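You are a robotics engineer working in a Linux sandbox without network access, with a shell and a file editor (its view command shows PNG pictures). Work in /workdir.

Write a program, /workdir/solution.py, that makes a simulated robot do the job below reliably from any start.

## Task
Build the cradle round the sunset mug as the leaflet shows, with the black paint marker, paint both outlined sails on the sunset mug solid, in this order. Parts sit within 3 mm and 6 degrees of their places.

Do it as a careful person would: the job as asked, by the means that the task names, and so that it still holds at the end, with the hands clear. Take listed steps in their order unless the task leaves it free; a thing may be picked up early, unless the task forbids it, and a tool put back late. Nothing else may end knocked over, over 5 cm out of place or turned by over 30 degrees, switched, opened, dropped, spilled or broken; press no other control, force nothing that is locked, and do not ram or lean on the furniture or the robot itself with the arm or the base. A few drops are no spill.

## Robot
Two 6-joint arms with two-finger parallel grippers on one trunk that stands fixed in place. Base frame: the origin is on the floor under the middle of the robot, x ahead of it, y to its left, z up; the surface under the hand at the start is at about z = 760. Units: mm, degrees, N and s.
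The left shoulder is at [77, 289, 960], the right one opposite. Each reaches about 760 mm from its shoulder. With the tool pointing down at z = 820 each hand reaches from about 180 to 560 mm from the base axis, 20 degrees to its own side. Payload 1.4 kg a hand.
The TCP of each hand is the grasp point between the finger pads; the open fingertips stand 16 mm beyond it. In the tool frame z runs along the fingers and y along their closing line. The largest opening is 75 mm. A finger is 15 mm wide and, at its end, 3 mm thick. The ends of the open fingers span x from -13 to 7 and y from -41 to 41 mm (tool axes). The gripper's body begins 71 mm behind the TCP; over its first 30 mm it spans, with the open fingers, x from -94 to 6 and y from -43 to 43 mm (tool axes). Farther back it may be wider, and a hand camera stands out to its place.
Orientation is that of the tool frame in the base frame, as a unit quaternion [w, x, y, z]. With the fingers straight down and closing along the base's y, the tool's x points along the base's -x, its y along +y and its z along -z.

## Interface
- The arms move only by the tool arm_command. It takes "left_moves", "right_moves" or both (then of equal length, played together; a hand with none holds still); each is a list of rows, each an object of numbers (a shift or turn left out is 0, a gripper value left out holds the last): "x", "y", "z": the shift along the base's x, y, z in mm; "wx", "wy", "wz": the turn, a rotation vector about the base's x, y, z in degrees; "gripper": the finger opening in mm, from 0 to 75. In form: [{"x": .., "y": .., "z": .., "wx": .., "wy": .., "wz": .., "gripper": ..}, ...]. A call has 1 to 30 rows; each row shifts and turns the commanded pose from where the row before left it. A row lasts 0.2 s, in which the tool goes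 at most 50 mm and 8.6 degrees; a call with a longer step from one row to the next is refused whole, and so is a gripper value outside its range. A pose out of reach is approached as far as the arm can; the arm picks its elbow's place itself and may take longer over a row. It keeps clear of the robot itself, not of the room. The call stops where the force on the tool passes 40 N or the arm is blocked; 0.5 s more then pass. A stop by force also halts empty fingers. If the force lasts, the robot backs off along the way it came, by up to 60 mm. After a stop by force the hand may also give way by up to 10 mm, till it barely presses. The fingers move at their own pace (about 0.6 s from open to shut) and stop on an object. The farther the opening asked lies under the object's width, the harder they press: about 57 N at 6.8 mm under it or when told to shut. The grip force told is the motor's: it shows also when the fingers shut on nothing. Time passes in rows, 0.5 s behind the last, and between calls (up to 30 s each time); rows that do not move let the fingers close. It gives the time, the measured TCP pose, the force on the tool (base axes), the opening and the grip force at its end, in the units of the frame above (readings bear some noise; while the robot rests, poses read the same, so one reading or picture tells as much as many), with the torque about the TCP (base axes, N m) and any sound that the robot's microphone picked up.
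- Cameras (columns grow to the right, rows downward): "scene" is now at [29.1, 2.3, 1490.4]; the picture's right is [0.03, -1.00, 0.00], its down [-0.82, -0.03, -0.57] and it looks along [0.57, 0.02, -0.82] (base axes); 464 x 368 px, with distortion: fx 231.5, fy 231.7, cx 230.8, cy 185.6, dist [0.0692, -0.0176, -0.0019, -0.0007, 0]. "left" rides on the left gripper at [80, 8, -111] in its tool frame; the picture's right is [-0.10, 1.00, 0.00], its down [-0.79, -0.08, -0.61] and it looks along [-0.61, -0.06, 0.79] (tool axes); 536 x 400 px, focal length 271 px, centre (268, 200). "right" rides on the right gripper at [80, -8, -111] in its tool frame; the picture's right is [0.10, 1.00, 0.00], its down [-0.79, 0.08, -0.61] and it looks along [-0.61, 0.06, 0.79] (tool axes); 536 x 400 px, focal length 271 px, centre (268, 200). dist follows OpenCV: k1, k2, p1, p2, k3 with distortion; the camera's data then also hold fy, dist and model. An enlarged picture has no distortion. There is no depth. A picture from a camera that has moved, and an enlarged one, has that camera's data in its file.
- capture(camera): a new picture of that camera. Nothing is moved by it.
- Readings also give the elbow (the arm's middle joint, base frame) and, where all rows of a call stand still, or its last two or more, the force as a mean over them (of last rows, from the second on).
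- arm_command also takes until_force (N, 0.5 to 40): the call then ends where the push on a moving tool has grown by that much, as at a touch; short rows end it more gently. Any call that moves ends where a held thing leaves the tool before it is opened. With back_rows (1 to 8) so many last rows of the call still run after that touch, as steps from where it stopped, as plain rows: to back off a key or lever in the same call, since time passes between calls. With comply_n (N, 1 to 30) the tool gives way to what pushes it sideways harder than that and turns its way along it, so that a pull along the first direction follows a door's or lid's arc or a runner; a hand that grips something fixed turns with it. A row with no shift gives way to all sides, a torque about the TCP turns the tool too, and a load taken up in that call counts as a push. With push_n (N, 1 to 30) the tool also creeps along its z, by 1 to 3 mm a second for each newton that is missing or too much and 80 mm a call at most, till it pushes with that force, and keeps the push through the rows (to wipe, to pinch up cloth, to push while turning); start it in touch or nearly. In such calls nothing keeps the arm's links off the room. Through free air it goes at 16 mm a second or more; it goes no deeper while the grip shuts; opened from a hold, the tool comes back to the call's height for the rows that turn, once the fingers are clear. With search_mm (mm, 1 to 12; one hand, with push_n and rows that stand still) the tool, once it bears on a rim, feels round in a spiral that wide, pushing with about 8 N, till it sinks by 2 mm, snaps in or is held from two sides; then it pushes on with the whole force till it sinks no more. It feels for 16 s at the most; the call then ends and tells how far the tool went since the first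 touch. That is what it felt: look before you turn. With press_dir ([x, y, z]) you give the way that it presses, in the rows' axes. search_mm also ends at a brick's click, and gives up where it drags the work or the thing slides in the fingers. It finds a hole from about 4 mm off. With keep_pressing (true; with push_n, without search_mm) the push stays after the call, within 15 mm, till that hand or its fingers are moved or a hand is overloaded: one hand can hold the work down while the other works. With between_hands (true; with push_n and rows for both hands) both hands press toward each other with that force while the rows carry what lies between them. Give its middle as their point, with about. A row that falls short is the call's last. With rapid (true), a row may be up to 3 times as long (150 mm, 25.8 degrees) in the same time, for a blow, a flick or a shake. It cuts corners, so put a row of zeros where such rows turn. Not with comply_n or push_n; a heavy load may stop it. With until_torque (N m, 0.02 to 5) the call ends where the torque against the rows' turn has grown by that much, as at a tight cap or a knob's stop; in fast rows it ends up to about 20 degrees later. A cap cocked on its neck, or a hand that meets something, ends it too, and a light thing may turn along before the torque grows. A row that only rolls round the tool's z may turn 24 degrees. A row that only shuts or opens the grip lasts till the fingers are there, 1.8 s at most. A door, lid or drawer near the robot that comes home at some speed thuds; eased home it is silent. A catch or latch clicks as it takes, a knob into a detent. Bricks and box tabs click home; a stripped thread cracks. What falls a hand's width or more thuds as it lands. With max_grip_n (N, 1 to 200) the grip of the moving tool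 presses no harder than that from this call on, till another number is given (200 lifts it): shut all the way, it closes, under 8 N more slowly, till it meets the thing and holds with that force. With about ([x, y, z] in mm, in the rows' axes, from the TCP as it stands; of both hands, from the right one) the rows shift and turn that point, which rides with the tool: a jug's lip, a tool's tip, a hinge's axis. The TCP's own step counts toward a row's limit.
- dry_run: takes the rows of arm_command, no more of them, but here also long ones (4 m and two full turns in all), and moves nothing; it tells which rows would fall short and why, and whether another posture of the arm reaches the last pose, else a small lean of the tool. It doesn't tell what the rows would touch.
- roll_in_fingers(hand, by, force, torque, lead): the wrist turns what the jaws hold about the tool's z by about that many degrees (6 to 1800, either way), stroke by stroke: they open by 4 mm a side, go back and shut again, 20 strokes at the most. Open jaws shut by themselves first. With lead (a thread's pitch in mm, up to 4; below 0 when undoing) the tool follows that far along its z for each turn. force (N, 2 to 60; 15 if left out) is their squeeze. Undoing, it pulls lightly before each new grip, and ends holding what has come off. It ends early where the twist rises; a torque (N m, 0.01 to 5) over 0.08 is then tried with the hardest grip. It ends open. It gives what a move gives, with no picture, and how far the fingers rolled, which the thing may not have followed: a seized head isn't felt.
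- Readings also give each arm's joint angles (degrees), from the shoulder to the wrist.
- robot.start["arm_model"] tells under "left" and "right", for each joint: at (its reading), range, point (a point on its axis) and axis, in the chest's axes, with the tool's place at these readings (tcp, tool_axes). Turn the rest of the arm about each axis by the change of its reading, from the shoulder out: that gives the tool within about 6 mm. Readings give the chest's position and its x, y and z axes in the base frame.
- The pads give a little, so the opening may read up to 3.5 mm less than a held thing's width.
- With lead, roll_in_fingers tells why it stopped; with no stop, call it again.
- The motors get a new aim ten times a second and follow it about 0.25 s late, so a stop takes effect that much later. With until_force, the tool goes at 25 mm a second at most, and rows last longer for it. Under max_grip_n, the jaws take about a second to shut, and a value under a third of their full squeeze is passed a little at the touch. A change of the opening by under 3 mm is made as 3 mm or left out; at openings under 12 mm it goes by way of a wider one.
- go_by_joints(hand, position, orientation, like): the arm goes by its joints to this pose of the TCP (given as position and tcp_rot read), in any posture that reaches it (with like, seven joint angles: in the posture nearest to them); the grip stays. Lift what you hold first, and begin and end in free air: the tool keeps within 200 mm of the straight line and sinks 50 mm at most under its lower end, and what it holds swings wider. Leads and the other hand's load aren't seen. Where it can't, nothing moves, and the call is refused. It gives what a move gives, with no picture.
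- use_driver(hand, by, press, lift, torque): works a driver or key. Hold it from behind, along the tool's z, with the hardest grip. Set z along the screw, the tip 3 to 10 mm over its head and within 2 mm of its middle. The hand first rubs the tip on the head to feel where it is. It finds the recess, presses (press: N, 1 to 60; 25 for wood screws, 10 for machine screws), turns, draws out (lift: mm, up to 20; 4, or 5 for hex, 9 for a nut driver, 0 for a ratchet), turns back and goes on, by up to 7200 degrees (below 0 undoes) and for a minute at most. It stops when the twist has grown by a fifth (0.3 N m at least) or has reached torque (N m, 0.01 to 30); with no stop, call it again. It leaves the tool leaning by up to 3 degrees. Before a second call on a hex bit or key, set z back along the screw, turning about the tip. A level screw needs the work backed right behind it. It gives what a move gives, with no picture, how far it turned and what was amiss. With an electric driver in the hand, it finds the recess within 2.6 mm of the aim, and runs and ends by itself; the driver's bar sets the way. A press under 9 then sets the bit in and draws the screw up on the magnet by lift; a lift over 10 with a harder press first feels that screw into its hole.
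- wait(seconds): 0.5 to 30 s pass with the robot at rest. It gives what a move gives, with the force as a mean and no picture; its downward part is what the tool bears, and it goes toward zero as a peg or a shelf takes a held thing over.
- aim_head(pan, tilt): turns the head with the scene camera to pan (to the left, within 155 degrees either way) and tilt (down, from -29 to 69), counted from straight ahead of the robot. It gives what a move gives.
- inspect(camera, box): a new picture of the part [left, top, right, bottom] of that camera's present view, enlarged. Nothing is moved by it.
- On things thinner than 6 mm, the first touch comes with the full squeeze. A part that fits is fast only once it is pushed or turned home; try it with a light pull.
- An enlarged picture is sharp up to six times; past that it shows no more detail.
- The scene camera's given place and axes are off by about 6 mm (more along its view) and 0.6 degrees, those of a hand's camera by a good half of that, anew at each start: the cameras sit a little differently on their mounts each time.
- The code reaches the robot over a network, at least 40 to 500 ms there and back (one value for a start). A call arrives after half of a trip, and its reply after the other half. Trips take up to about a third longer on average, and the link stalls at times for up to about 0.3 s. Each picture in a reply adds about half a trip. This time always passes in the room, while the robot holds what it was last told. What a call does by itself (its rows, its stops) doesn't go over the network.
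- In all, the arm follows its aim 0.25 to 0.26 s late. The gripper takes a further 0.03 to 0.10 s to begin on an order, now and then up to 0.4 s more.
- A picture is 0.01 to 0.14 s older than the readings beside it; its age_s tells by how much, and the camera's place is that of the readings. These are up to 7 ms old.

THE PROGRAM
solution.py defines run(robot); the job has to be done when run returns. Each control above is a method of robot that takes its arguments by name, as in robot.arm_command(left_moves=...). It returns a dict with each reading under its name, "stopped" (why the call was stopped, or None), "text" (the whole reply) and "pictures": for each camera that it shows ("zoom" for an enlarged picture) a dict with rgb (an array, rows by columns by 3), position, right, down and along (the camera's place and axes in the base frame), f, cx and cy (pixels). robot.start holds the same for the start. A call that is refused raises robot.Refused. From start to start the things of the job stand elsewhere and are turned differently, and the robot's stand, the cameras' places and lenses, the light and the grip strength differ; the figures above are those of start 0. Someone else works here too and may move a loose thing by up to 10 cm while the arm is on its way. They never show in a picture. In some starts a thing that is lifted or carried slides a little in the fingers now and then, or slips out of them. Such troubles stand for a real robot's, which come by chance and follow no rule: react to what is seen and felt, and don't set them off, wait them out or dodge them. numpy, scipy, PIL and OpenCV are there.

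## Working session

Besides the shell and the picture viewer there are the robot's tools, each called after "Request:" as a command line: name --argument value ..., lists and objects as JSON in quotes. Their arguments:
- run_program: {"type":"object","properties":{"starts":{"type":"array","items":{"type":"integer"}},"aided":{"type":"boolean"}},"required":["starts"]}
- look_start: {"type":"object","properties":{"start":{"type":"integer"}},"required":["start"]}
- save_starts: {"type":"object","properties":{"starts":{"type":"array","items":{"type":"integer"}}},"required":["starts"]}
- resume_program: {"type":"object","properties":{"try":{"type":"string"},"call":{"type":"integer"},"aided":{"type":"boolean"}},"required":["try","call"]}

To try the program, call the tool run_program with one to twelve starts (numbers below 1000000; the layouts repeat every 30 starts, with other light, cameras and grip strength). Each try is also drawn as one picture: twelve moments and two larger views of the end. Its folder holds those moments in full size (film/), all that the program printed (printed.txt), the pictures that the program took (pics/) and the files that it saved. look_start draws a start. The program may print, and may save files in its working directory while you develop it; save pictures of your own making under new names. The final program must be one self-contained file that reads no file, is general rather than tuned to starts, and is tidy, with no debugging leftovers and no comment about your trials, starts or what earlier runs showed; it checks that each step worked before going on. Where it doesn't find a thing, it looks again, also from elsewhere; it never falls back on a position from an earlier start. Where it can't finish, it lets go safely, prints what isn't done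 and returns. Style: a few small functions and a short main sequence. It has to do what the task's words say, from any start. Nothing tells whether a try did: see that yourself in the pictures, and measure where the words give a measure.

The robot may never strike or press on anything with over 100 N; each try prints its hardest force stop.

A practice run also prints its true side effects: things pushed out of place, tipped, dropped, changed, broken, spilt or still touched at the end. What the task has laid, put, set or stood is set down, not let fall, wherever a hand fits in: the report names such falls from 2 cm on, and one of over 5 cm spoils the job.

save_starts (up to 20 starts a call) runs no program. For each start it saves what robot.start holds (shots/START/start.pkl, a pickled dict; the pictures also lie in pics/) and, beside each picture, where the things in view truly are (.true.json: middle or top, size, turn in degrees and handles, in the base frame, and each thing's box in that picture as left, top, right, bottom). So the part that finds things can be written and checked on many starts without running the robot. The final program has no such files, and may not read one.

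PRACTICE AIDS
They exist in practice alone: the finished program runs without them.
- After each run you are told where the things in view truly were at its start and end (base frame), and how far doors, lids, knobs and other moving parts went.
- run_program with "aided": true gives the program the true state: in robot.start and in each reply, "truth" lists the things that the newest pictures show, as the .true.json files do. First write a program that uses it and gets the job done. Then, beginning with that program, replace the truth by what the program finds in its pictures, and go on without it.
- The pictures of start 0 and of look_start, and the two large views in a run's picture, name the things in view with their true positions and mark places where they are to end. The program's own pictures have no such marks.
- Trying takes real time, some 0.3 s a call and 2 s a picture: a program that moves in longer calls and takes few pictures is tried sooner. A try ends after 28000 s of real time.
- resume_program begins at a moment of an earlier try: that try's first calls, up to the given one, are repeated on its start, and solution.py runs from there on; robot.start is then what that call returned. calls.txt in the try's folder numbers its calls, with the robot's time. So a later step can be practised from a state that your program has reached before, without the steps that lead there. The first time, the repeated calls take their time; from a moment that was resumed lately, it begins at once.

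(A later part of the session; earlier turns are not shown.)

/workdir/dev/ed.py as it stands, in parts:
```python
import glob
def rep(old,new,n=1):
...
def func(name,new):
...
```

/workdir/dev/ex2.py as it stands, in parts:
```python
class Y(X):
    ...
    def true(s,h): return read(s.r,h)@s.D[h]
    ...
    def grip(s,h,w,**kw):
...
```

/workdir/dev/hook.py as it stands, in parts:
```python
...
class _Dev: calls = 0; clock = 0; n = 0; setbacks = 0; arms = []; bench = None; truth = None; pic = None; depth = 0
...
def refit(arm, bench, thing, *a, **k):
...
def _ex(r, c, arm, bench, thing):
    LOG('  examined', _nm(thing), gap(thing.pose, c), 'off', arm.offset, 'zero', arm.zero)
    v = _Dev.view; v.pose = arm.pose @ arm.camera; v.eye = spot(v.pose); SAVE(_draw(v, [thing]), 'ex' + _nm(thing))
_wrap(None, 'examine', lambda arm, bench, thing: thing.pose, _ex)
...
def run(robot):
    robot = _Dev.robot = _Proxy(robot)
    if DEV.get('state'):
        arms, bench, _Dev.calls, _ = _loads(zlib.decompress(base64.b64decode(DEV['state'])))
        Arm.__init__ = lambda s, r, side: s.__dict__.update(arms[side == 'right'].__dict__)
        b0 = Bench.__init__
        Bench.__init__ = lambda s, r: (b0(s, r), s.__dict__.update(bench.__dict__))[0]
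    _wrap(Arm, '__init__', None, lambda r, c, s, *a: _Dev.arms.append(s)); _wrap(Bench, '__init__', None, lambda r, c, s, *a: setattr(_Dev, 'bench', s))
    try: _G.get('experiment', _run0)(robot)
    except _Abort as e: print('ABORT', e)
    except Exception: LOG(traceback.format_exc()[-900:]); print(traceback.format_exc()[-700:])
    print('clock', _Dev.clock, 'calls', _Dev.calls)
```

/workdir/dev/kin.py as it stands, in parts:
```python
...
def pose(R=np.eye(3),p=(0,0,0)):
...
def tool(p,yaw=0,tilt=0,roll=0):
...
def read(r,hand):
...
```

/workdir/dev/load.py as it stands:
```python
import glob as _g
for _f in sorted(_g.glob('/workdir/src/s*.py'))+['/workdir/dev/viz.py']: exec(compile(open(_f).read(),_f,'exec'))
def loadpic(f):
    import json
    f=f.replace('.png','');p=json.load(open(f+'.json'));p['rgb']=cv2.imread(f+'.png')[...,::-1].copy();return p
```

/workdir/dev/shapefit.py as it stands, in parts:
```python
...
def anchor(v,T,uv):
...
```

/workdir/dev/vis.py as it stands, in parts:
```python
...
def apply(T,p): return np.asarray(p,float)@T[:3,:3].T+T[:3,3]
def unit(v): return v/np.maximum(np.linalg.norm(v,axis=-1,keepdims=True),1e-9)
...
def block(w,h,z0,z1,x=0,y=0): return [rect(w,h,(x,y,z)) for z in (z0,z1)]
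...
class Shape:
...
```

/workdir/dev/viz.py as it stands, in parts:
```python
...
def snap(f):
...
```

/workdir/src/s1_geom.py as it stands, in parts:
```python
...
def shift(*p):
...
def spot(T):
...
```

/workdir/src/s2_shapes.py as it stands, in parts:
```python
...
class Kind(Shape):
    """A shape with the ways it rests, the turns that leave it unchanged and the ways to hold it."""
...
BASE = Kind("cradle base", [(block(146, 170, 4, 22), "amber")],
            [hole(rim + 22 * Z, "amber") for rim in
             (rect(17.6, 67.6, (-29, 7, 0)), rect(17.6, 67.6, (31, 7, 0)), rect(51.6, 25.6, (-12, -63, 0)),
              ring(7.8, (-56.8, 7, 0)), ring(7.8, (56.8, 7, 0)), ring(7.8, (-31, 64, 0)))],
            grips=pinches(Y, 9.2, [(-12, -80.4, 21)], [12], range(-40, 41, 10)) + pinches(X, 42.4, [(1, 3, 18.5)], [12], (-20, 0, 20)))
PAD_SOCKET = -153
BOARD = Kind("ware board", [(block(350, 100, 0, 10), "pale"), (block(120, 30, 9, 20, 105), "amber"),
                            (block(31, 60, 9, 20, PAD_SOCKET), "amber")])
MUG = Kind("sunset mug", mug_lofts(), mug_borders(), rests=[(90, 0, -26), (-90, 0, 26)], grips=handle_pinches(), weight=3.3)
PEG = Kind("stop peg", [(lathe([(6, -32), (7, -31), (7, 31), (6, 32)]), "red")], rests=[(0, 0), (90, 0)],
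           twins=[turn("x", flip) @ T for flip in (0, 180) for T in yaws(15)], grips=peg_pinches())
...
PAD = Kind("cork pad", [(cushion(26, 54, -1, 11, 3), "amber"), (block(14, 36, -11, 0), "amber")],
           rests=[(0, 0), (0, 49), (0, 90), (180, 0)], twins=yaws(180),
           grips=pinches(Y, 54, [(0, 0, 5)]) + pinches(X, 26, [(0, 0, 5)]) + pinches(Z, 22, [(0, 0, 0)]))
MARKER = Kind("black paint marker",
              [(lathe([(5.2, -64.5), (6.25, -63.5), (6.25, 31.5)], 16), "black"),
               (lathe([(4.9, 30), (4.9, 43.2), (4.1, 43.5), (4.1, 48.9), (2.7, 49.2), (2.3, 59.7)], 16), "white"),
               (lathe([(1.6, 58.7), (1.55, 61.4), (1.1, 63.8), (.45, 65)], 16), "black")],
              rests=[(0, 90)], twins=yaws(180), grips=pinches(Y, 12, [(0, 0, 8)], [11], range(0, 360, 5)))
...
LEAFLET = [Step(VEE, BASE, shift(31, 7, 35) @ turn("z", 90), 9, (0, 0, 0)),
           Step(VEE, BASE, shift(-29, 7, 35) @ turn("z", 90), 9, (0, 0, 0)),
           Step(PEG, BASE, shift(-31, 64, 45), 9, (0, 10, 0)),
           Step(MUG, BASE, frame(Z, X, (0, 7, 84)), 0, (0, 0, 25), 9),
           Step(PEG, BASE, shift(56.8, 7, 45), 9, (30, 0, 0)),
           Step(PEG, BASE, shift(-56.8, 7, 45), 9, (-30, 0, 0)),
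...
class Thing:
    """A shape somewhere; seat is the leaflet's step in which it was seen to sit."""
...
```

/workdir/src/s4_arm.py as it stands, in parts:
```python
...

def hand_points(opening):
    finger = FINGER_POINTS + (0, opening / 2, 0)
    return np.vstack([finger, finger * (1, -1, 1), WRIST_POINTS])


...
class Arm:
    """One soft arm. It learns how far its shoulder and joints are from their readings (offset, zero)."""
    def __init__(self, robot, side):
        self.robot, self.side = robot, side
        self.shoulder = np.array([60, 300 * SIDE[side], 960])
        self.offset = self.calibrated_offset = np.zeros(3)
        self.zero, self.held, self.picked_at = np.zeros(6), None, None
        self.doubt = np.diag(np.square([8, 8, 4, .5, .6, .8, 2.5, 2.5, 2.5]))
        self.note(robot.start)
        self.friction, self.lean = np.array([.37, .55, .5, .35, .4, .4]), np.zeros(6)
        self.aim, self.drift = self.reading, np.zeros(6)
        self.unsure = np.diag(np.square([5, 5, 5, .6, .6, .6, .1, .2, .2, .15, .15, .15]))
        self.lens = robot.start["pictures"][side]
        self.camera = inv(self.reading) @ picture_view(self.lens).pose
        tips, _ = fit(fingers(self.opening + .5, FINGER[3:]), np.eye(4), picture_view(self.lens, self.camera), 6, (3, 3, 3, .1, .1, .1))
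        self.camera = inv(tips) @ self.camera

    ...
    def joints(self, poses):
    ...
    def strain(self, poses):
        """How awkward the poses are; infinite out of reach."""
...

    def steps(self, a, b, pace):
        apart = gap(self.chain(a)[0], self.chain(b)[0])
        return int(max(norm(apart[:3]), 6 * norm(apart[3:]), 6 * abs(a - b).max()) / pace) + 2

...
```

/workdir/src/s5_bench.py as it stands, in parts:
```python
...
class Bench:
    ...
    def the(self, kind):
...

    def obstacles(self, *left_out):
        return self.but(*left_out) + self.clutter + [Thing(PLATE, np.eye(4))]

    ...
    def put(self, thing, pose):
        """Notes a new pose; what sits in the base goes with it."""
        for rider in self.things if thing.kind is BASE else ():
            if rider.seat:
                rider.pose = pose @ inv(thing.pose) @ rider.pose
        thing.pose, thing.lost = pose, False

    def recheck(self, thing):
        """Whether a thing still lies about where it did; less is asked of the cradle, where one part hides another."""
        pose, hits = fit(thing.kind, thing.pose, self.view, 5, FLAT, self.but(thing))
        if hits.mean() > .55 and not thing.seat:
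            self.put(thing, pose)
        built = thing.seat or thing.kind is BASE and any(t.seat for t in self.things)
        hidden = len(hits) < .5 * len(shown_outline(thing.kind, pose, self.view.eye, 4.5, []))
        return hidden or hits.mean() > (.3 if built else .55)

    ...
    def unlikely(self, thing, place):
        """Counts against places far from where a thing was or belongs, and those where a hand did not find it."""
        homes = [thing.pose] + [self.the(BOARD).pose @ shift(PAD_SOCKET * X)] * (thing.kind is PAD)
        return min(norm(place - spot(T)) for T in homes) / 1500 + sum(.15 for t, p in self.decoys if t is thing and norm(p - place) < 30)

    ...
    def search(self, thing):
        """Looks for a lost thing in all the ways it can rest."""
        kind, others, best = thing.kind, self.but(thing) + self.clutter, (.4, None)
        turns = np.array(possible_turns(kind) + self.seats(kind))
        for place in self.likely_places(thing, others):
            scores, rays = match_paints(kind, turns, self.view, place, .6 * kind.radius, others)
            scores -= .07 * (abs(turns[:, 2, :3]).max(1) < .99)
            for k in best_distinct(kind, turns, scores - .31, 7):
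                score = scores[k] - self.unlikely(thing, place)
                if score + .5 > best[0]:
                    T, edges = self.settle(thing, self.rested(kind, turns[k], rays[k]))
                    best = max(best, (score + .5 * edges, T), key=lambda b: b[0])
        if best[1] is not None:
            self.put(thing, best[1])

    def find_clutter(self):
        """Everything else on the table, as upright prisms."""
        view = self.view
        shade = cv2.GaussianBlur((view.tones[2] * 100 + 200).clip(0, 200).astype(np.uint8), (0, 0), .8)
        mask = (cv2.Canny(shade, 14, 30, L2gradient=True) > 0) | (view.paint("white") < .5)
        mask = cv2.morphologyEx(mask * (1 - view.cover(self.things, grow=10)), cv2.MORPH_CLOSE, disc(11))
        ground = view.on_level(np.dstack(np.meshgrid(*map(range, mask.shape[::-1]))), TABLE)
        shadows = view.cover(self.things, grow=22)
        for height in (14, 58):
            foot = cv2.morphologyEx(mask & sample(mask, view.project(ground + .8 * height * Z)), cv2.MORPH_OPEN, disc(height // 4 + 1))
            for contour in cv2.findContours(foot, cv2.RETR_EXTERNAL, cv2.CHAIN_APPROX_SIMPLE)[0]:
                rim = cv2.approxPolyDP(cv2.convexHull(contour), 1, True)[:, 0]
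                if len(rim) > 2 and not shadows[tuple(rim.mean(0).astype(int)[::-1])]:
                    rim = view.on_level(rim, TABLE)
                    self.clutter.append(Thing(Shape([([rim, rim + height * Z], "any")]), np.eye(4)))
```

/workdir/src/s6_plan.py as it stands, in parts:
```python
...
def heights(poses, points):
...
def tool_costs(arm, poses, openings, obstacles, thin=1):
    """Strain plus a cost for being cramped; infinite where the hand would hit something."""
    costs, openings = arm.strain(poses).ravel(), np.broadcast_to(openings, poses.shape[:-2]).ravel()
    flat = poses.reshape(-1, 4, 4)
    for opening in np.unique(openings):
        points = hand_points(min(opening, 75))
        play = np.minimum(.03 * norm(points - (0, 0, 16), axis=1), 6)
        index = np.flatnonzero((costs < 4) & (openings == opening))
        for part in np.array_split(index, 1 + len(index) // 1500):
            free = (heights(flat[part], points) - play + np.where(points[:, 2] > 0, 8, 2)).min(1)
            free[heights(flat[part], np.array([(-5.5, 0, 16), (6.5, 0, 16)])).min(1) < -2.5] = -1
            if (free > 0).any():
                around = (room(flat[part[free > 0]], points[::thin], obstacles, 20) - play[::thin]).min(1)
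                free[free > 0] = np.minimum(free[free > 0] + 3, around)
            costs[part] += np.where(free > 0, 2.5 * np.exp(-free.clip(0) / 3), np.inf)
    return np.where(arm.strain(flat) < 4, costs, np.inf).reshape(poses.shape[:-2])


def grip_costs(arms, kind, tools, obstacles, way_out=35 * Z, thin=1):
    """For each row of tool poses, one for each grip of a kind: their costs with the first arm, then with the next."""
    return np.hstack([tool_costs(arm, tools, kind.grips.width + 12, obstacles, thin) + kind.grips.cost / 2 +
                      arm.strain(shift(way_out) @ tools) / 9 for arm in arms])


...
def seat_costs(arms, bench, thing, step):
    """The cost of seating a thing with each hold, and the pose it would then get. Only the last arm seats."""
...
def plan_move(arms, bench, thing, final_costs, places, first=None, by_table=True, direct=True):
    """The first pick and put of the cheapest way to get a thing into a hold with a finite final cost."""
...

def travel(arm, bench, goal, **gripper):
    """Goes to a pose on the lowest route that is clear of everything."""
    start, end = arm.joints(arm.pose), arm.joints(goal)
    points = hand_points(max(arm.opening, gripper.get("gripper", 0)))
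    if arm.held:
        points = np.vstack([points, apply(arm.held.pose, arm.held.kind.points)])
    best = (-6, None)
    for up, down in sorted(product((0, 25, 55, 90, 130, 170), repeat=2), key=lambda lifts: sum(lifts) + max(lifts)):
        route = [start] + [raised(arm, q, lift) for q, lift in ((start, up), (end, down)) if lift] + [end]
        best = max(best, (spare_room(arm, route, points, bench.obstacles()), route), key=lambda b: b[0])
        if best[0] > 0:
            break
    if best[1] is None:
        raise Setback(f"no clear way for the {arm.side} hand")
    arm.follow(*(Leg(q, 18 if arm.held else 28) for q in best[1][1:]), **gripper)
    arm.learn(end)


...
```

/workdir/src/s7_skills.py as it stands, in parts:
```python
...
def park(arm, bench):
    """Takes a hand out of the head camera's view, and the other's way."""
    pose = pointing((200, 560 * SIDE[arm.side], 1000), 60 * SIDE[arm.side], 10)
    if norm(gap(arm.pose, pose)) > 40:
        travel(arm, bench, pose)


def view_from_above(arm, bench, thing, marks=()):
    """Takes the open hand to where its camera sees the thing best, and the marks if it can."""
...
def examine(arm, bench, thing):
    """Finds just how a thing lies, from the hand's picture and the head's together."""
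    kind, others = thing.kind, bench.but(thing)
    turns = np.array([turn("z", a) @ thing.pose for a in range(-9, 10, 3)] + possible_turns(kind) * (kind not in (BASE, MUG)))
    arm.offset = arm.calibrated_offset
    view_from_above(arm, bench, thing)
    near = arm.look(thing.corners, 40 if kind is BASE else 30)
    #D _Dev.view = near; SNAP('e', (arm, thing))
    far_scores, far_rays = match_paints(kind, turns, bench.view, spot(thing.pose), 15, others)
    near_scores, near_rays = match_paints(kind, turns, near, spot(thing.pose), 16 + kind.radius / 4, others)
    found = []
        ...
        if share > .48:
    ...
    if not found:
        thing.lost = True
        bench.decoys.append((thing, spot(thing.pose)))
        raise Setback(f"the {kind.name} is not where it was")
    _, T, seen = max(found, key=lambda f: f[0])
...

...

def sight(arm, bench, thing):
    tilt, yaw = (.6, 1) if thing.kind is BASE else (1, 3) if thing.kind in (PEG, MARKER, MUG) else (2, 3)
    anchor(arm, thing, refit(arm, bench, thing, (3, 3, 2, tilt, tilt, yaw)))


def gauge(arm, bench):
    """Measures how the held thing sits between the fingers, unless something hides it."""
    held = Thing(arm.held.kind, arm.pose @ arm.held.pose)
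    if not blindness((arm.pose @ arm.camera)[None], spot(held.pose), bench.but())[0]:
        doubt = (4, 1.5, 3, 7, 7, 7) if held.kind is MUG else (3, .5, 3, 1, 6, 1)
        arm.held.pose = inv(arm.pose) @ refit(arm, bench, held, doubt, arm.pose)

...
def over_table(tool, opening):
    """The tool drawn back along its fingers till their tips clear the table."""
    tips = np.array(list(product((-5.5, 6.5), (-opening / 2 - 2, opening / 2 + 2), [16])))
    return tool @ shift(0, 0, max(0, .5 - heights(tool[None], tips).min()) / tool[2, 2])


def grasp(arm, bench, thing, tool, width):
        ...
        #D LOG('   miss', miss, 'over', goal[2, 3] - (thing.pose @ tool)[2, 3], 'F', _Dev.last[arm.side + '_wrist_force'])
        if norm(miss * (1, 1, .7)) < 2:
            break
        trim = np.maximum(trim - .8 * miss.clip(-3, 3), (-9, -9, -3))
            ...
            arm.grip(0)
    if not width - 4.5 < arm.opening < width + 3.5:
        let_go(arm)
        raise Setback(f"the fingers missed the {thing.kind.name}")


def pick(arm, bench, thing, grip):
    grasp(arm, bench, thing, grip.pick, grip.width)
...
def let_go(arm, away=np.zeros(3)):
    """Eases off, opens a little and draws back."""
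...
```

View /workdir/pics/m.png

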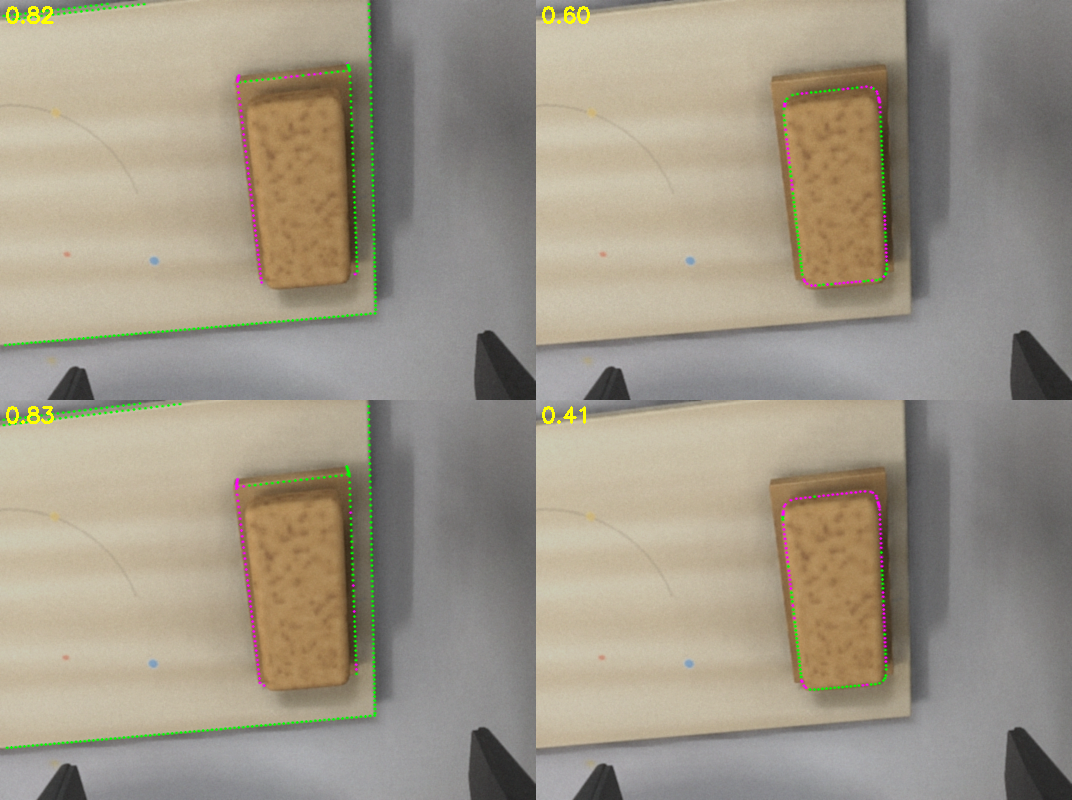

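```bash
cd /workdir/dev; cat > /tmp/e.py <<'E'
from ed import *
rep('''PAD_SOCKET = -153
BOARD = Kind("ware board", [(block(350, 100, 0, 10), "pale"), (block(120, 30, 9, 20, 105), "amber"),
                            (block(31, 60, 9, 20, PAD_SOCKET), "amber")])''',
'''SOCKET = shift(-153, 0, 21)  # where the board keeps the cork pad
BOARD = Kind("ware board", [(block(350, 100, 0, 10), "pale"), (block(120, 30, 9, 20, 105), "amber"),
                            (block(30, 60, 9, 20, SOCKET[0, 3]), "amber")])''')
rep('self.the(BOARD).pose @ shift(PAD_SOCKET * X)','self.the(BOARD).pose @ SOCKET')
rep('''    def obstacles(self, *left_out):''','''    def in_socket(self, thing):
        return thing.kind is PAD and norm(spot(thing.pose - self.the(BOARD).pose @ SOCKET)) < 12

    def obstacles(self, *left_out):''')
rep('''            scores -= .07 * (abs(turns[:, 2, :3]).max(1) < .99)
''','''            scores -= .07 * (abs(turns[:, 2, :3]).max(1) < .99) + .2 * (kind.radius > 100) * (turns[:, :3, 0] @ thing.pose[:3, 0] < -.7)
''')
rep('rim + height * Z]','rim + 1.2 * height * Z]')
rep('''def hand_points(opening):''','''def fingertips(opening):
    return np.array(list(product((-5.5, 6.5), (-opening / 2, opening / 2), [16])))


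def hand_points(opening):''')
rep('''        points = hand_points(min(opening, 75))
''','''        points = np.vstack([hand_points(min(opening, 75)), fingertips(opening - 12)])
''')
rep('np.array([(-5.5, 0, 16), (6.5, 0, 16)])','fingertips(0)')
rep('''    tips = np.array(list(product((-5.5, 6.5), (-opening / 2 - 2, opening / 2 + 2), [16])))
    return tool @ shift(0, 0, max(0, .5 - heights(tool[None], tips).min()) / tool[2, 2])''','''    return tool @ shift(0, 0, max(0, .5 - heights(tool[None], fingertips(opening + 4)).min()) / tool[2, 2])''')
rep('''                      arm.strain(shift(way_out) @ tools) / 9 for arm in arms])''','''                      arm.strain(shift(way_out) @ tools) / 9 + arm.distrust(tools) for arm in arms])''')
rep('''    def steps(self, a, b, pace):''','''    def distrust(self, poses):
        """A cost for poses like those in which the fingers have missed before."""
        return sum(3 * (norm(spot(poses - T), axis=-1) < 20) * ((poses * T)[..., :3, :3].sum((-1, -2)) > 2.9) for T in self.misses)

    def steps(self, a, b, pace):''')
rep('self.zero, self.held, self.picked_at = np.zeros(6), None, None','self.zero, self.held, self.picked_at, self.misses = np.zeros(6), None, None, []')
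rep('''        if norm(miss * (1, 1, .7)) < 2:
''','''        if not 2 < norm(miss * (1, 1, .7)) < 8:
''')
rep('''    if not width - 4.5 < arm.opening < width + 3.5:
        let_go(arm)
''','''    if not width - 4.5 < arm.opening < width + 3.5:
        arm.misses.append(goal)
        if arm.opening < 3:
            bench.lose(thing)
        let_go(arm)
''')
rep('''        thing.lost = True
        bench.decoys.append((thing, spot(thing.pose)))
''','''        bench.lose(thing)
''')
rep('''    def recheck(self, thing):''','''    def lose(self, thing):
        """Notes that a hand did not find a thing where it seemed to be."""
        thing.lost = True
        self.decoys.append((thing, spot(thing.pose)))

    def recheck(self, thing):''')
rep('''    view_from_above(arm, bench, thing)
    near = ''','''    view_from_above(arm, bench, thing)
    if bench.in_socket(thing):
        return sight(arm, bench, thing)
    near = ''')
func('sight','''
def sight(arm, bench, thing):
    """Sets the arm right by a thing; by the board if that is the pad, which hardly shows against its socket."""
    if bench.in_socket(thing):
        thing.pose = bench.the(BOARD).pose @ SOCKET
        seen = refit(arm, bench, bench.the(BOARD), (6, 6, 4, 1, 1, 1), thing.pose) @ SOCKET
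    else:
        tilt, yaw = (.6, 1) if thing.kind is BASE else (1, 3) if thing.kind in (PEG, MARKER, MUG) else (2, 3)
        seen = refit(arm, bench, thing, (3, 3, 2, tilt, tilt, yaw))
    anchor(arm, thing, seen)
''')
rep("    v = _Dev.view; v.pose","    if bench.in_socket(thing): return\n    v = _Dev.view; v.pose")
E
PYTHONPATH=. python3 /tmp/e.py; cat t17.py; cat > t49.py <<'E'
exec(open('load.py').read())
arms,b,c,(arm,t)=snap('/workdir/runs/035_start1/snap0523e.pkl')
for a in arms:a.misses=[]
for f in (1,1.2):
    cl=[]
    for c_ in b.clutter:
        P=c_.corners;rim=P[P[:,2]<761];rim=rim[ConvexHull(rim[:,:2]).vertices];h=P[:,2].max()-760
        cl.append(Thing(Shape([([rim,rim+f*h*Z],'any')]),np.eye(4)))
        if f==1 and h>20: print(rim.min(0),rim.max(0))
    b.clutter=cl
    for k in range(3):
        p=plan_move(arms,b,t,*seat_costs(arms,b,t,LEAFLET[-1]));T=t.pose@p.grip.pick
        W=apply(T,hand_points(p.grip.width+16));r=norm(W[:,:2]-(675,133),axis=1)
        print(f,p.cost,p.arm.side,p.grip.width,p.final,spot(p.grip.pick),p.arm.joints(T),'wheel clear',np.maximum(r-89,W[:,2]-824).min());p.arm.misses.append(T)
    for a in arms:a.misses=[]
E
python3 t49.py; grep -i "wheel" ../shots/*/pics/*.true.json -l | head -3
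```

```text
exec(open('load.py').read())
import sys
class R: pass
def setup(s):
    r=R();r.start=pickle.load(open(f'../shots/{s}/start.pkl','rb'))
    arms=[Arm(r,side) for side in SIDE];b=Bench(None)
    P,C=pickle.load(open(f'cache/bench{s}.pkl','rb'))
    for t,p in zip(b.things,P): t.pose,t.lost=p,False
    for c in C:
        lo=c[c[:,2]<TABLE+1];lo=lo[ConvexHull(lo[:,:2]).vertices]
        b.clutter.append(Thing(Shape([([lo,lo+(c[:,2].max()-TABLE)*Z],'any')]),np.eye(4)))
    return arms,b
def desc(p):
    T=p.thing.pose@p.grip.pick;U=p.put@p.grip.hold
    return f"{p.thing.kind.name[:8]:8} {p.arm.side[0]} c={p.cost:.1f} gc={p.grip.cost:.1f} w={p.grip.width} at {spot(p.grip.pick).round()} fin={int(p.final)} pick {spot(T).round()} tilt {np.degrees(np.arccos(-T[2,2])):.0f} -> {spot(U).round()} tilt {np.degrees(np.arccos(-U[2,2])):.0f} q6 {p.arm.joints(U)[5]:.0f}".replace('. ',' ').replace('.]',']')
if __name__=='__main__':
  only=[int(c) for c in sys.argv[1]]
  for s in map(int,sys.argv[2:]):
    arms,b=setup(s)
    b.the(MARKER).pose=shift(330,-510,766)@turn('y',90);b.the(BASE).pose=work_place(arms[1],0)
    for i,step in enumerate(LEAFLET):
        if i not in only:
            t=min(in_sight(b,step.kind),key=lambda t:t.pose[1,3]);t.pose=b.the(step.host).pose@step.place;t.seat=step;continue
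        for k in range(4):
            t0=time.time()
            plans=[plan_move(arms,b,t,*seat_costs(arms,b,t,step),by_table=False) for t in in_sight(b,step.kind)]
            t=min(plans,key=lambda p:p.cost).thing;p=plan_move(arms,b,t,*seat_costs(arms,b,t,step));print(s,desc(p),round(time.time()-t0))
            if not np.isfinite(p.cost): p.thing.pose=b.the(step.host).pose@step.place;p.thing.seat=step;break
            p.thing.pose=p.put
            if p.final: p.thing.seat=step;break
[244. 535. 760.] [301. 600. 760.]
[514. 391. 760.] [672. 501. 760.]
[602.  49. 760.] [814. 238. 760.]
[ 697. -551.  760.] [ 840. -427.  760.]
[823. 118. 760.] [840. 152. 760.]
[825. 290. 760.] [840. 325. 760.]
1 12.169430862858603 left 22 False [-9. -0.  0.] [ -5.8   62.83  56.32  53.36   0.38 -81.64] wheel clear -1.1955820950080636
1 12.864388651363706 left 22 False [-8.46 -3.08  0.  ] [-12.83  60.07  60.62  50.96  21.54 -88.46] wheel clear -7.4105865279806125
1 13.291797541472672 left 22 False [-8.46  3.08  0.  ] [ -8.62  62.    56.77  55.91 -19.03  96.03] wheel clear -3.584709484343236
1.2 12.169430862858603 left 22 False [-9. -0.  0.] [ -5.8   62.83  56.32  53.36   0.38 -81.64] wheel clear -1.1955820950080636
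1.2 13.291797541472672 left 22 False [-8.46  3.08  0.  ] [ -8.62  62.    56.77  55.91 -19.03  96.03] wheel clear -3.584709484343236
1.2 13.465996642086333 left 22 False [-8.46 -3.08  0.  ] [-12.83  60.07  60.62  50.96  21.54 -88.46] wheel clear -7.4105865279806125
../shots/0/pics/000_left.true.json
../shots/0/pics/000_right.true.json
../shots/0/pics/000_scene.true.json
```

```bash
cd /workdir/dev; cat > /tmp/e.py <<'E'
from ed import *
rep('''                    self.clutter.append(Thing(Shape([([rim, rim + 1.2 * height * Z], "any")]), np.eye(4)))''','''                    top = rim + height * (1.2 * Z + .42 * unit(rim - rim.mean(0)))
                    self.clutter.append(Thing(Shape([([rim, top], "any")]), np.eye(4)))''')
rep('"""Everything else on the table, as upright prisms."""','"""Everything else on the table, as prisms that widen upward, since things may overhang."""')
E
PYTHONPATH=. python3 /tmp/e.py; sed -i "s/lo+(c\[:,2\].max()-TABLE)\*Z\]/lo+(c[:,2].max()-TABLE)*(1.2*Z+.42*unit(lo-lo.mean(0)))]/" t17.py; sed -i "s/rim+f\*h\*Z/rim+h*(f*Z+.42*unit(rim-rim.mean(0)))/; s/for f in (1,1.2)/for f in (1.2,)/" t49.py; python3 t49.py; python3 - <<'E'
import json,glob
for s in (0,1,2,4,29):
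  for f in glob.glob(f'/workdir/shots/{s}/pics/*.true.json'):
    print(s,[t for t in json.load(open(f))['things'] if 'wheel' in t['name']][:2]);break
E
(python3 t17.py 7 1 2 4 29 16 28 > /tmp/a.txt &  python3 t17.py 7 7 5 9 20 13 10 > /tmp/b.txt; wait); cat /tmp/a.txt /tmp/b.txt | cut -c1-110
```

```text
1.2 13.367434591269303 left 22 False [-8.86  1.56  0.  ] [ -2.58  67.    50.4   57.35  -9.92 -78.19] wheel clear 2.5418103438640998
1.2 16.3674345912693 left 22 False [-8.86  1.56  0.  ] [ -2.58  67.    50.4   57.35  -9.92 -78.19] wheel clear 2.5418103438640998
1.2 18.146044770295756 left 54 False [-9.58  0.   -3.03] [-10.04  43.57 106.98 -18.1   -1.68   2.32] wheel clear 5.759682362660641
0 [{'name': 'wheel head', 'centre': [615.0, 150.0, 816.0], 'moves': 'turns', 'axis': [0.0, 0.0, 1.0], 'pivot': [615.0, 150.0, 816.0], 'now': -0.0, 'shut_open': [0.0, 360.0], 'box': [174, 144, 221, 162]}, {'name': 'banding wheel', 'centre': [615.0, 150.0, 780.0], 'size': [140.0, 140.0, 40.0], 'yaw': -90.0, 'tilt': 0, 'foot_top_z': [760.0, 800.0]}]
1 []
2 []
4 [{'name': 'wheel head', 'centre': [665.0, 250.0, 816.0], 'moves': 'turns', 'axis': [0.0, 0.0, 1.0], 'pivot': [665.0, 250.0, 816.0], 'now': -0.0, 'shut_open': [0.0, 360.0], 'box': [197, 182, 230, 193]}, {'name': 'banding wheel', 'centre': [665.0, 250.0, 780.0], 'size': [140.0, 140.0, 40.0], 'yaw': -90.0, 'tilt': 0, 'foot_top_z': [760.0, 800.0]}]
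29 [{'name': 'wheel head', 'centre': [615.0, 250.0, 816.0], 'moves': 'turns', 'axis': [0.0, 0.0, 1.0], 'pivot': [615.0, 250.0, 816.0], 'now': -0.0, 'shut_open': [0.0, 360.0], 'box': [176, 148, 212, 176]}]
1 cork pad l c=18.3 gc=1.2 w=54 at [-8  0 -5] fin=0 pick [579 206 781] tilt 50 -> [310   5 781] tilt 50 q6 39 
1 cork pad r c=10.0 gc=0.0 w=54 at [-5  0  7] fin=0 pick [310  -7 778] tilt 20 -> [311  -2 780] tilt 21 q6 -56
1 cork pad r c=6.4 gc=1.2 w=26 at [ 0  0 18] fin=1 pick [317 -11 784] tilt 49 -> [ 453 -312  860] tilt 0 q6 -8
2 cork pad l c=13.7 gc=0.0 w=54 at [-5  0  3] fin=0 pick [560  74 778] tilt 20 -> [332 303 778] tilt 20 q6 -61
2 cork pad l c=9.9 gc=0.0 w=54 at [-5  0  7] fin=0 pick [333 306 778] tilt 20 -> [310  -2 780] tilt 21 q6 39 2
2 cork pad r c=6.4 gc=1.2 w=26 at [ 0  0 18] fin=1 pick [310 -13 784] tilt 49 -> [ 453 -312  860] tilt 0 q6 -8
4 cork pad l c=8.7 gc=0.0 w=54 at [-2  0 10] fin=0 pick [572 108 781] tilt 20 -> [310   2 781] tilt 20 q6 40 2
4 cork pad r c=5.0 gc=1.2 w=26 at [ 0  0 18] fin=1 pick [310   0 788] tilt 0 -> [ 453 -312  860] tilt 0 q6 -85
29 cork pad l c=12.6 gc=1.2 w=54 at [-12   0   3] fin=0 pick [516 107 785] tilt 10 -> [290   6 784] tilt 51 q6
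29 cork pad r c=7.6 gc=1.2 w=26 at [ 0  2 17] fin=1 pick [292 -13 784] tilt 50 -> [ 453 -310  859] tilt 10 q6 
7 cork pad l c=10.1 gc=0.0 w=54 at [-5  0  6] fin=0 pick [505 422 778] tilt 10 -> [310  -1 780] tilt 31 q6 40 
7 cork pad r c=6.4 gc=1.2 w=26 at [ 0  0 18] fin=1 pick [310 -13 784] tilt 49 -> [ 453 -312  860] tilt 0 q6 -8
5 cork pad l c=10.9 gc=0.3 w=54 at [-8  0  8] fin=0 pick [484 425 783] tilt 10 -> [330  -1 784] tilt 21 q6 42 
5 cork pad r c=6.3 gc=1.2 w=26 at [ 0  0 18] fin=1 pick [330 -13 784] tilt 49 -> [ 453 -312  860] tilt 0 q6 -8
9 cork pad l c=inf gc=0.0 w=54 at [ 0  0 10] fin=0 pick [448 303 771] tilt 180 -> [290   0 781] tilt 0 q6 34 2
20 cork pad l c=inf gc=0.0 w=54 at [ 0  0 10] fin=0 pick [502 172 782] tilt 90 -> [310   0 781] tilt 0 q6 36 3Traceback (most recent call last):
  File "/workdir/dev/t17.py", line 19, in <module>
    arms,b=setup(s)
           ~~~~~^^^
  File "/workdir/dev/t17.py", line 7, in setup
    P,C=pickle.load(open(f'cache/bench{s}.pkl','rb'))
                    ~~~~^^^^^^^^^^^^^^^^^^^^^^^^^^^^
FileNotFoundError: [Errno 2] No such file or directory: 'cache/bench13.pkl'
Traceback (most recent call last):
  File "/workdir/dev/t17.py", line 19, in <module>
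    arms,b=setup(s)
           ~~~~~^^^
  File "/workdir/dev/t17.py", line 7, in setup
    P,C=pickle.load(open(f'cache/bench{s}.pkl','rb'))
                    ~~~~^^^^^^^^^^^^^^^^^^^^^^^^^^^^
FileNotFoundError: [Errno 2] No such file or directory: 'cache/bench16.pkl'
```

```bash
cd /workdir/dev; cat > /tmp/e.py <<'E'
from ed import *
rep('''        thing.pose, thing.lost = pose, False

''','''        thing.pose, thing.lost = pose, False
        if self.in_socket(thing):
            thing.pose = self.the(BOARD).pose @ SOCKET

''')
rep('''        thing.pose = bench.the(BOARD).pose @ SOCKET
        seen = refit''','''        seen = refit''')
rep('def travel(arm, bench, goal, **gripper):','def travel(arm, bench, goal, least_room=-6, **gripper):')
rep('    best = (-6, None)\n','    best = (least_room, None)\n')
rep('''> 40:
        travel(arm, bench, pose)''','''> 40:
        travel(arm, bench, pose, least_room=-20)''')
rep("        Arm.__init__ = lambda s, r, side: s.__dict__.update(arms[side == 'right'].__dict__)","        Arm.__init__ = lambda s, r, side: s.__dict__.update({'misses': [], **arms[side == 'right'].__dict__})")
E
PYTHONPATH=. python3 /tmp/e.py; sed -i 's/    for t,p in zip(b.things,P): t.pose,t.lost=p,False/    for t,p in zip(b.things,P): b.put(t,p)/' t17.py; python3 t17.py 7 9 20 | cut -c1-110; cat ../src/s8_paint.py
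```

```text
9 cork pad l c=10.4 gc=1.2 w=26 at [ 0  0 18] fin=0 pick [445 304 798] tilt 0 -> [290   0 788] tilt 0 q6 -48 2
9 cork pad r c=5.0 gc=1.2 w=26 at [ 0  0 18] fin=1 pick [290   0 788] tilt 0 -> [ 453 -312  860] tilt 0 q6 -85
20 cork pad l c=10.7 gc=1.2 w=54 at [ 0  0 18] fin=0 pick [503 161 798] tilt 0 -> [310   0 788] tilt 0 q6 -46 
20 cork pad r c=4.9 gc=1.2 w=26 at [ 0  0 18] fin=1 pick [310   0 788] tilt 0 -> [ 453 -312  860] tilt 0 q6 -8
# ---------------------------------------------------------------- painting

# The mug's print, along its axis and round it toward the handle: the sails' outlines and the horizon.
SAILS = [[(-20.6, -2.8), (-21.3, -9.8), (-17.5, -10), (-15, -9.2), (-12, -8.3), (-9.5, -7.2), (-3, -3.8), (3.7, 1.2), (3.4, 1.8),
          (-4.5, -1.1), (-11.6, -2.6), (-17, -2.8)],
         [(-20.2, -.5), (-12.5, -.1), (-3, .8), (.5, .9), (.5, 1.7), (-5, 1.7), (-9, 1.9), (-13, 2.7), (-17, 4), (-20.8, 5.6)]]
HORIZON = [(-6.4, -15), (-6.4, 11)]
CHART, CHART_SIZE, DOTS = np.array([-26, -15]), (260, 350), 10  # the print's unrolled part: corner, pixels, pixels a mm
MIDDLE = (180, 130)
NIB, NIB_RADIUS, LINE_WIDTH, PITCH = (0, 0, 64.2), .8, 1.4, .8
SWEEP, DIP, SWING = np.eye(6)[[0, 3, 4]]  # the joints that paint
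PRESS = .9  # degrees by which the wrist is asked to dip beyond the glaze
BRACE = np.array([0, .22, .25, 0, 0, 0])  # what shoulder and elbow give under that push


def on_mug(pixels, lift=0.):
    u, w = np.moveaxis(np.asarray(pixels) / DOTS + CHART, -1, 0)
    return np.stack([(41 + lift) * np.sin(w / 41), (41 + lift) * np.cos(w / 41), u], -1)


def on_chart(places):
    return np.int32((places - CHART) * DOTS + .5)


def best_shift(pattern, image, reach=25):
    """By how many pixels a pattern must be moved to match an image of its size."""
    scores = cv2.matchTemplate(np.float32(image), np.float32(pattern[reach:-reach, reach:-reach]), cv2.TM_CCORR)
    return np.array(cv2.minMaxLoc(cv2.GaussianBlur(scores, (0, 0), 4))[3]) - reach


class Pen:
    """Moves the held marker's nib by three joints alone, so that the others' friction keeps them still.

    The first joint sweeps it along the mug. The soft wrist rests it on the glaze and swings it from row to row."""

    def __init__(self, arm, bench, mug):
        self.arm, self.mug, self.cradle = arm, mug, bench.but(bench.the(MUG))
        self.down, self.depth = False, 0
        arm.offset = arm.calibrated_offset
        travel(arm, bench, self.stance(MIDDLE, 25))
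        gauge(arm, bench)

    def stance(self, pixel, height):
        """The tool's pose with the nib over a place, seen from the side, ahead of the wrist and a little beside it."""
        arm, point = self.arm, apply(self.mug.pose, on_mug(pixel, height))
        nib = apply(arm.held.pose, NIB)
        aside = turn("y", 13 - np.degrees(np.arctan2(nib[0] + 44, nib[2] + 166.3))) @ shift(-nib)
        return pointing(point, arm.bearing(point), 40, 81) @ aside

    def poise(self, pixel):
        """Brings the nib high over a place, and eases the joints so that none is about to slip."""
        arm = self.arm
        self.look()
        joints = arm.joints(self.stance(pixel, NIB_RADIUS)) - 4.5 * DIP
        arm.follow(Leg(joints - 1.5, 6), Leg(joints, 3))
        #D LOG('  poise', arm.joints(arm.pose) - joints, 'fr', arm.friction, 'drift', arm.drift)
        arm.learn(joints)
        arm.lean *= 0
        self.command, self.pivot, self.path = solve_joints(arm.aim, arm.shoulder), arm.shoulder + arm.offset, []
        self.move(np.full(6, -.35))
        self.free_lag = self.wrist_lag()

    def look(self):
        """Finds the mug and the marker in a new picture, and from them where the nib is or would land."""
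        arm, mug = self.arm, self.mug
        before = arm.pose @ arm.held.pose
        view = arm.look(np.vstack([mug.corners, apply(before, ring(8, 20 * Z, 4))]), 4)
        held, marker = best_fit(MARKER, before, view, (.3, .1, .3, .2, .4, .2), arm.hiders(), arm.pose, 2)
        if held < .78:
            held, marker = best_fit(MARKER, before, view, (3, .3, 3, .5, 6, .5), arm.hiders(), arm.pose)
        hiders = self.cradle + arm.hiders() + [Thing(MARKER, marker)]
        share, seen = best_fit(MUG, mug.pose, view, (1, 1, 1, .05, .05, .05), hiders, tries=3)
        if min(held, share) < .4:
            raise Setback("the marker or the mug is not seen where it should be")
        arm.held.pose = inv(arm.pose) @ marker
        arm.offset = arm.offset + spot(mug.pose) - spot(seen)
        self.locate(apply(arm.pose @ arm.held.pose, NIB))
        #D _Dev.view = view; _Dev.rec.append(dict(call=_Dev.calls, cam=view.pose, seen=seen, command=solve_joints(arm.aim, arm.shoulder), marker=marker, held=arm.held.pose, down=self.down, q=solve_joints(arm.reading, arm.shoulder), nib=apply(inv(mug.pose), self.nib), depth=self.depth, drop=self.drop, shares=(held, share)))

    def locate(self, nib):
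        """A picture tells the nib's depth poorly; while it is down, the glaze tells it."""
        arm = self.arm
        ray = unit(nib - spot(arm.pose @ arm.camera))
        if self.down:
            if abs(self.way_to_glaze(nib, ray)) > 4:
                raise Setback("the nib is off the glaze")
            self.depth = self.way_to_glaze(nib, ray)
        self.moves = arm.jacobian(arm.joints(arm.pose), nib)[:3]
        self.drop = self.way_to_glaze(nib + self.depth * ray, self.moves @ DIP)
        self.nib = nib + self.depth * ray + self.drop * self.moves @ DIP
        if self.down:
            x, y, z = apply(inv(self.mug.pose), self.nib)
            self.path.append((z, 41 * np.arctan2(x, y)))

    def way_to_glaze(self, point, direction):
        """How many times direction takes the nib from point to the glaze, or nearest to it."""
        p, d = apply(inv(self.mug.pose), point)[:2], (direction @ self.mug.pose[:3, :3])[:2]
        return (-p @ d - np.sqrt(max(0, (p @ d) ** 2 - d @ d * (p @ p - (41 + NIB_RADIUS) ** 2)))) / (d @ d)

    def polar(self, points):
        """How far round the shoulder, and how far from it."""
        x, y, _ = (points - self.pivot).T
        return np.stack([WORK_REACH * np.arctan2(y, x), np.hypot(x, y)], -1)

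    def places(self, pixels):
        return self.polar(apply(self.mug.pose, on_mug(pixels, NIB_RADIUS)))

    @property
    def at(self):
        return self.polar(self.nib)

    def wrist_lag(self):
        return (self.command - solve_joints(self.arm.reading, self.arm.shoulder))[3]

    def move(self, change, look=True):
        """Changes the joints' commands gently, keeping the nib's push on the glaze as it was."""
        arm, rows = self.arm, []
        if self.down:
            change = change + (self.free_lag + PRESS - self.wrist_lag()) * DIP
        count = int(abs(change).max() / .35) + 1
        for _ in range(count):
            self.command += change / count
            last, arm.aim = arm.aim, arm.chain(self.command)[0]
            rows += rows_between(last, arm.aim)
        arm.send(rows + [{"x": 0}])
        if look:
            self.look()

    def play(self, way):
        """The part of its play that the first joint's command can safely cross to turn this way."""
        turned, self.arm.lean[0] = way - self.arm.lean[0], way
        return turned * (self.arm.friction[0] + BACKLASH[0]) / 2

    def sweep(self, area, way):
        """Sweeps the nib this way to the end of its row in an area, in ever smaller steps since it goes in jerks."""
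        for _ in range(20):
            off = abs(area[:, 1] - self.at[1])
            left = (way * (area[off < off.min() + .3, 0] - self.at[0])).max()
            if left < .9 or off.min() > .7 and norm(area - self.at, axis=1).min() < off.min() + .5:
                break
            self.move((self.play(way) + way * np.degrees(np.clip(left - 2, .6, len(self.path) + 2) / WORK_REACH)) * SWEEP)

    def swing(self, outward):
        """Takes the nib about so much farther from the shoulder, and some times as far to the left."""
        moved = self.nib + self.moves @ SWING
        gain = self.polar(moved + self.way_to_glaze(moved, self.moves @ DIP) * self.moves @ DIP)[1] - self.at[1]
        if gain < .3:
            raise Setback("the wrist cannot swing the nib that far")
        self.move(np.clip(outward / gain, -1.5, 1.5) * SWING)

    def land(self, goal):
        self.move((self.drop - 1.4) * DIP)
        for _ in range(8):
            if abs(goal[1] - self.at[1]) > .5:
                self.swing(.8 * (goal[1] - self.at[1]))
        self.sweep(goal + np.outer(np.arange(-3, 4), (0, 1)), np.sign(goal[0] - self.at[0]))
        if norm(goal - self.at) > 2:
            raise Setback("the nib would land in the wrong place")
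        self.down = True
        self.move(self.drop * DIP + BRACE)
        #D LOG('  landed', self.at - goal, 'depth', self.depth, 'lag', self.wrist_lag() - self.free_lag)

    def lift(self):
        if self.down:
            self.down = False
            self.move(self.play(0) * SWEEP, look=False)
        self.move(-4.5 * DIP - BRACE, look=False)

    def hatch(self, patch, spine, way):
        """Paints rows from where the nib is to the far (1) or near (-1) side of a patch, on the way keeping to the spine."""
        area = np.vstack([patch, spine])
        for _ in range(30):
            if norm(area - self.at, axis=1).min() > 5:
                raise Setback("the nib has left the sail")
            self.sweep(area, way)
            self.sweep(area, -way)
            left = (way * (patch[:, 1] - self.at[1])).max()
            if left < .3:
                break
            self.swing(way * min(PITCH, left))

    def cover(self, patch, spine):
        nearer = patch[patch[:, 1] < self.at[1] - .3]
        self.hatch(patch, spine, 1)
        if len(nearer):
            self.hatch(nearer, spine, -1)


class Sails:
    """Where the sails are on the chart, where the nib has been, and how far beside that its paint lands (slip)."""

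    def __init__(self):
        self.mug, self.masks, self.solid = None, None, False
        self.traced, self.slip = np.zeros(CHART_SIZE, np.uint8), np.array([-4, -5])

    def colour(self, pen):
        """How colourful the chart looks with the nib out of the way."""
        pen.poise(MIDDLE)
        points = apply(pen.mug.pose, on_mug(np.dstack(np.indices(CHART_SIZE)[::-1])))
        view = pen.arm.look(np.vstack(points), 1)
        #D _Dev.zoom = view
        colour = np.ptp(sample(cv2.GaussianBlur(view.image, (0, 0), .7), view.project(points)), axis=2)
        return colour / np.median(colour)

    def find(self, pen):
        self.unpainted = self.colour(pen)
        lines = cv2.polylines(0 * self.traced, [on_chart(line) for line in SAILS + [HORIZON]], True, 1, 5)
        by = best_shift(lines, np.arctan(5 * (cv2.GaussianBlur(self.unpainted, (0, 0), 12) - self.unpainted)))
        self.masks = [cv2.erode(cv2.fillPoly(0 * self.traced, [on_chart(sail + by / DOTS)], 1), disc(3)) for sail in SAILS]
        #D LOG('outline', by); _chart(self, pen)

    def bare_patch(self, pen):
        """The largest patch of the sails without paint. Where the print is dark itself, the nib's path tells."""
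        painted, telling = self.colour(pen) < .45 * self.unpainted, self.unpainted > .3
        if (painted & telling).sum() > 3 * DOTS ** 2:
            self.slip = best_shift(self.traced, telling * (painted - .5))
        painted = np.where(telling, painted, np.roll(self.traced, self.slip, (1, 0)) > 0)
        bare = cv2.morphologyEx(sum(self.masks) * ~painted, cv2.MORPH_OPEN, np.ones((3, 3)))
        _, labels = cv2.connectedComponents(cv2.morphologyEx(bare, cv2.MORPH_CLOSE, np.ones((1, 41))) * sum(self.masks))
        #D LOG('bare', [round(float((bare * m).sum() / m.sum()), 3) for m in self.masks], 'slip', self.slip); _chart(self, pen, bare)
        return bare * (labels == 1 + np.bincount(labels[bare > 0], minlength=2)[1:].argmax())

    def fill(self, pen, patch):
        """Lands the nib well inside the patch's sail, and works from there."""
        sail = max(self.masks, key=lambda mask: (mask * patch).sum())
        inland = cv2.distanceTransform(sail, cv2.DIST_L2, 5)
        spine = sail * cv2.dilate(np.uint8(inland > .99 * inland.max(1, keepdims=True)), np.ones((1, 45)))
        area, spine, patch = (np.argwhere(mask)[:, ::-1] - self.slip for mask in (sail, spine, patch))
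        start = area[np.argmax(inland[sail > 0].clip(0, 22) - .05 * norm(area - patch.mean(0), axis=1))]
        pen.poise(start)
        with suppress(Setback):
            pen.land(pen.places(start))
            pen.cover(pen.places(patch), pen.places(spine))
        pen.lift()
        if pen.path:
            cv2.polylines(self.traced, [on_chart(pen.path)], False, 1, round(LINE_WIDTH * DOTS))

    def paint(self, arms, bench):
        """Takes the marker and fills bare patches till none is left; tells whether the sails were solid."""
        if self.solid or not take_marker(arms, bench, True):
            return self.solid
        pen = Pen(arms[1], bench, bench.the(MUG))
        sight(pen.arm, bench, pen.mug)
        pen.mug = self.mug = Thing(MUG, moved_to((self.mug or pen.mug).pose, spot(pen.mug.pose)))
        if not self.masks:
            self.find(pen)
        for count in range(14):
            patch = self.bare_patch(pen) if self.traced.any() else cv2.erode(self.masks[0], disc(25))
            self.solid = patch.sum() < (.6 + .12 * count) * DOTS ** 2
            if self.solid:
                break
            self.fill(pen, patch)
        pen.arm.go(shift(30 * Z) @ pen.arm.pose)
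```

```bash
cd /workdir/dev; python3 mk.py setbacks=10 until=3600; df -h /workdir | tail -1
```

```text
/dev/vda        252G  3.5G   78G   5% /
```

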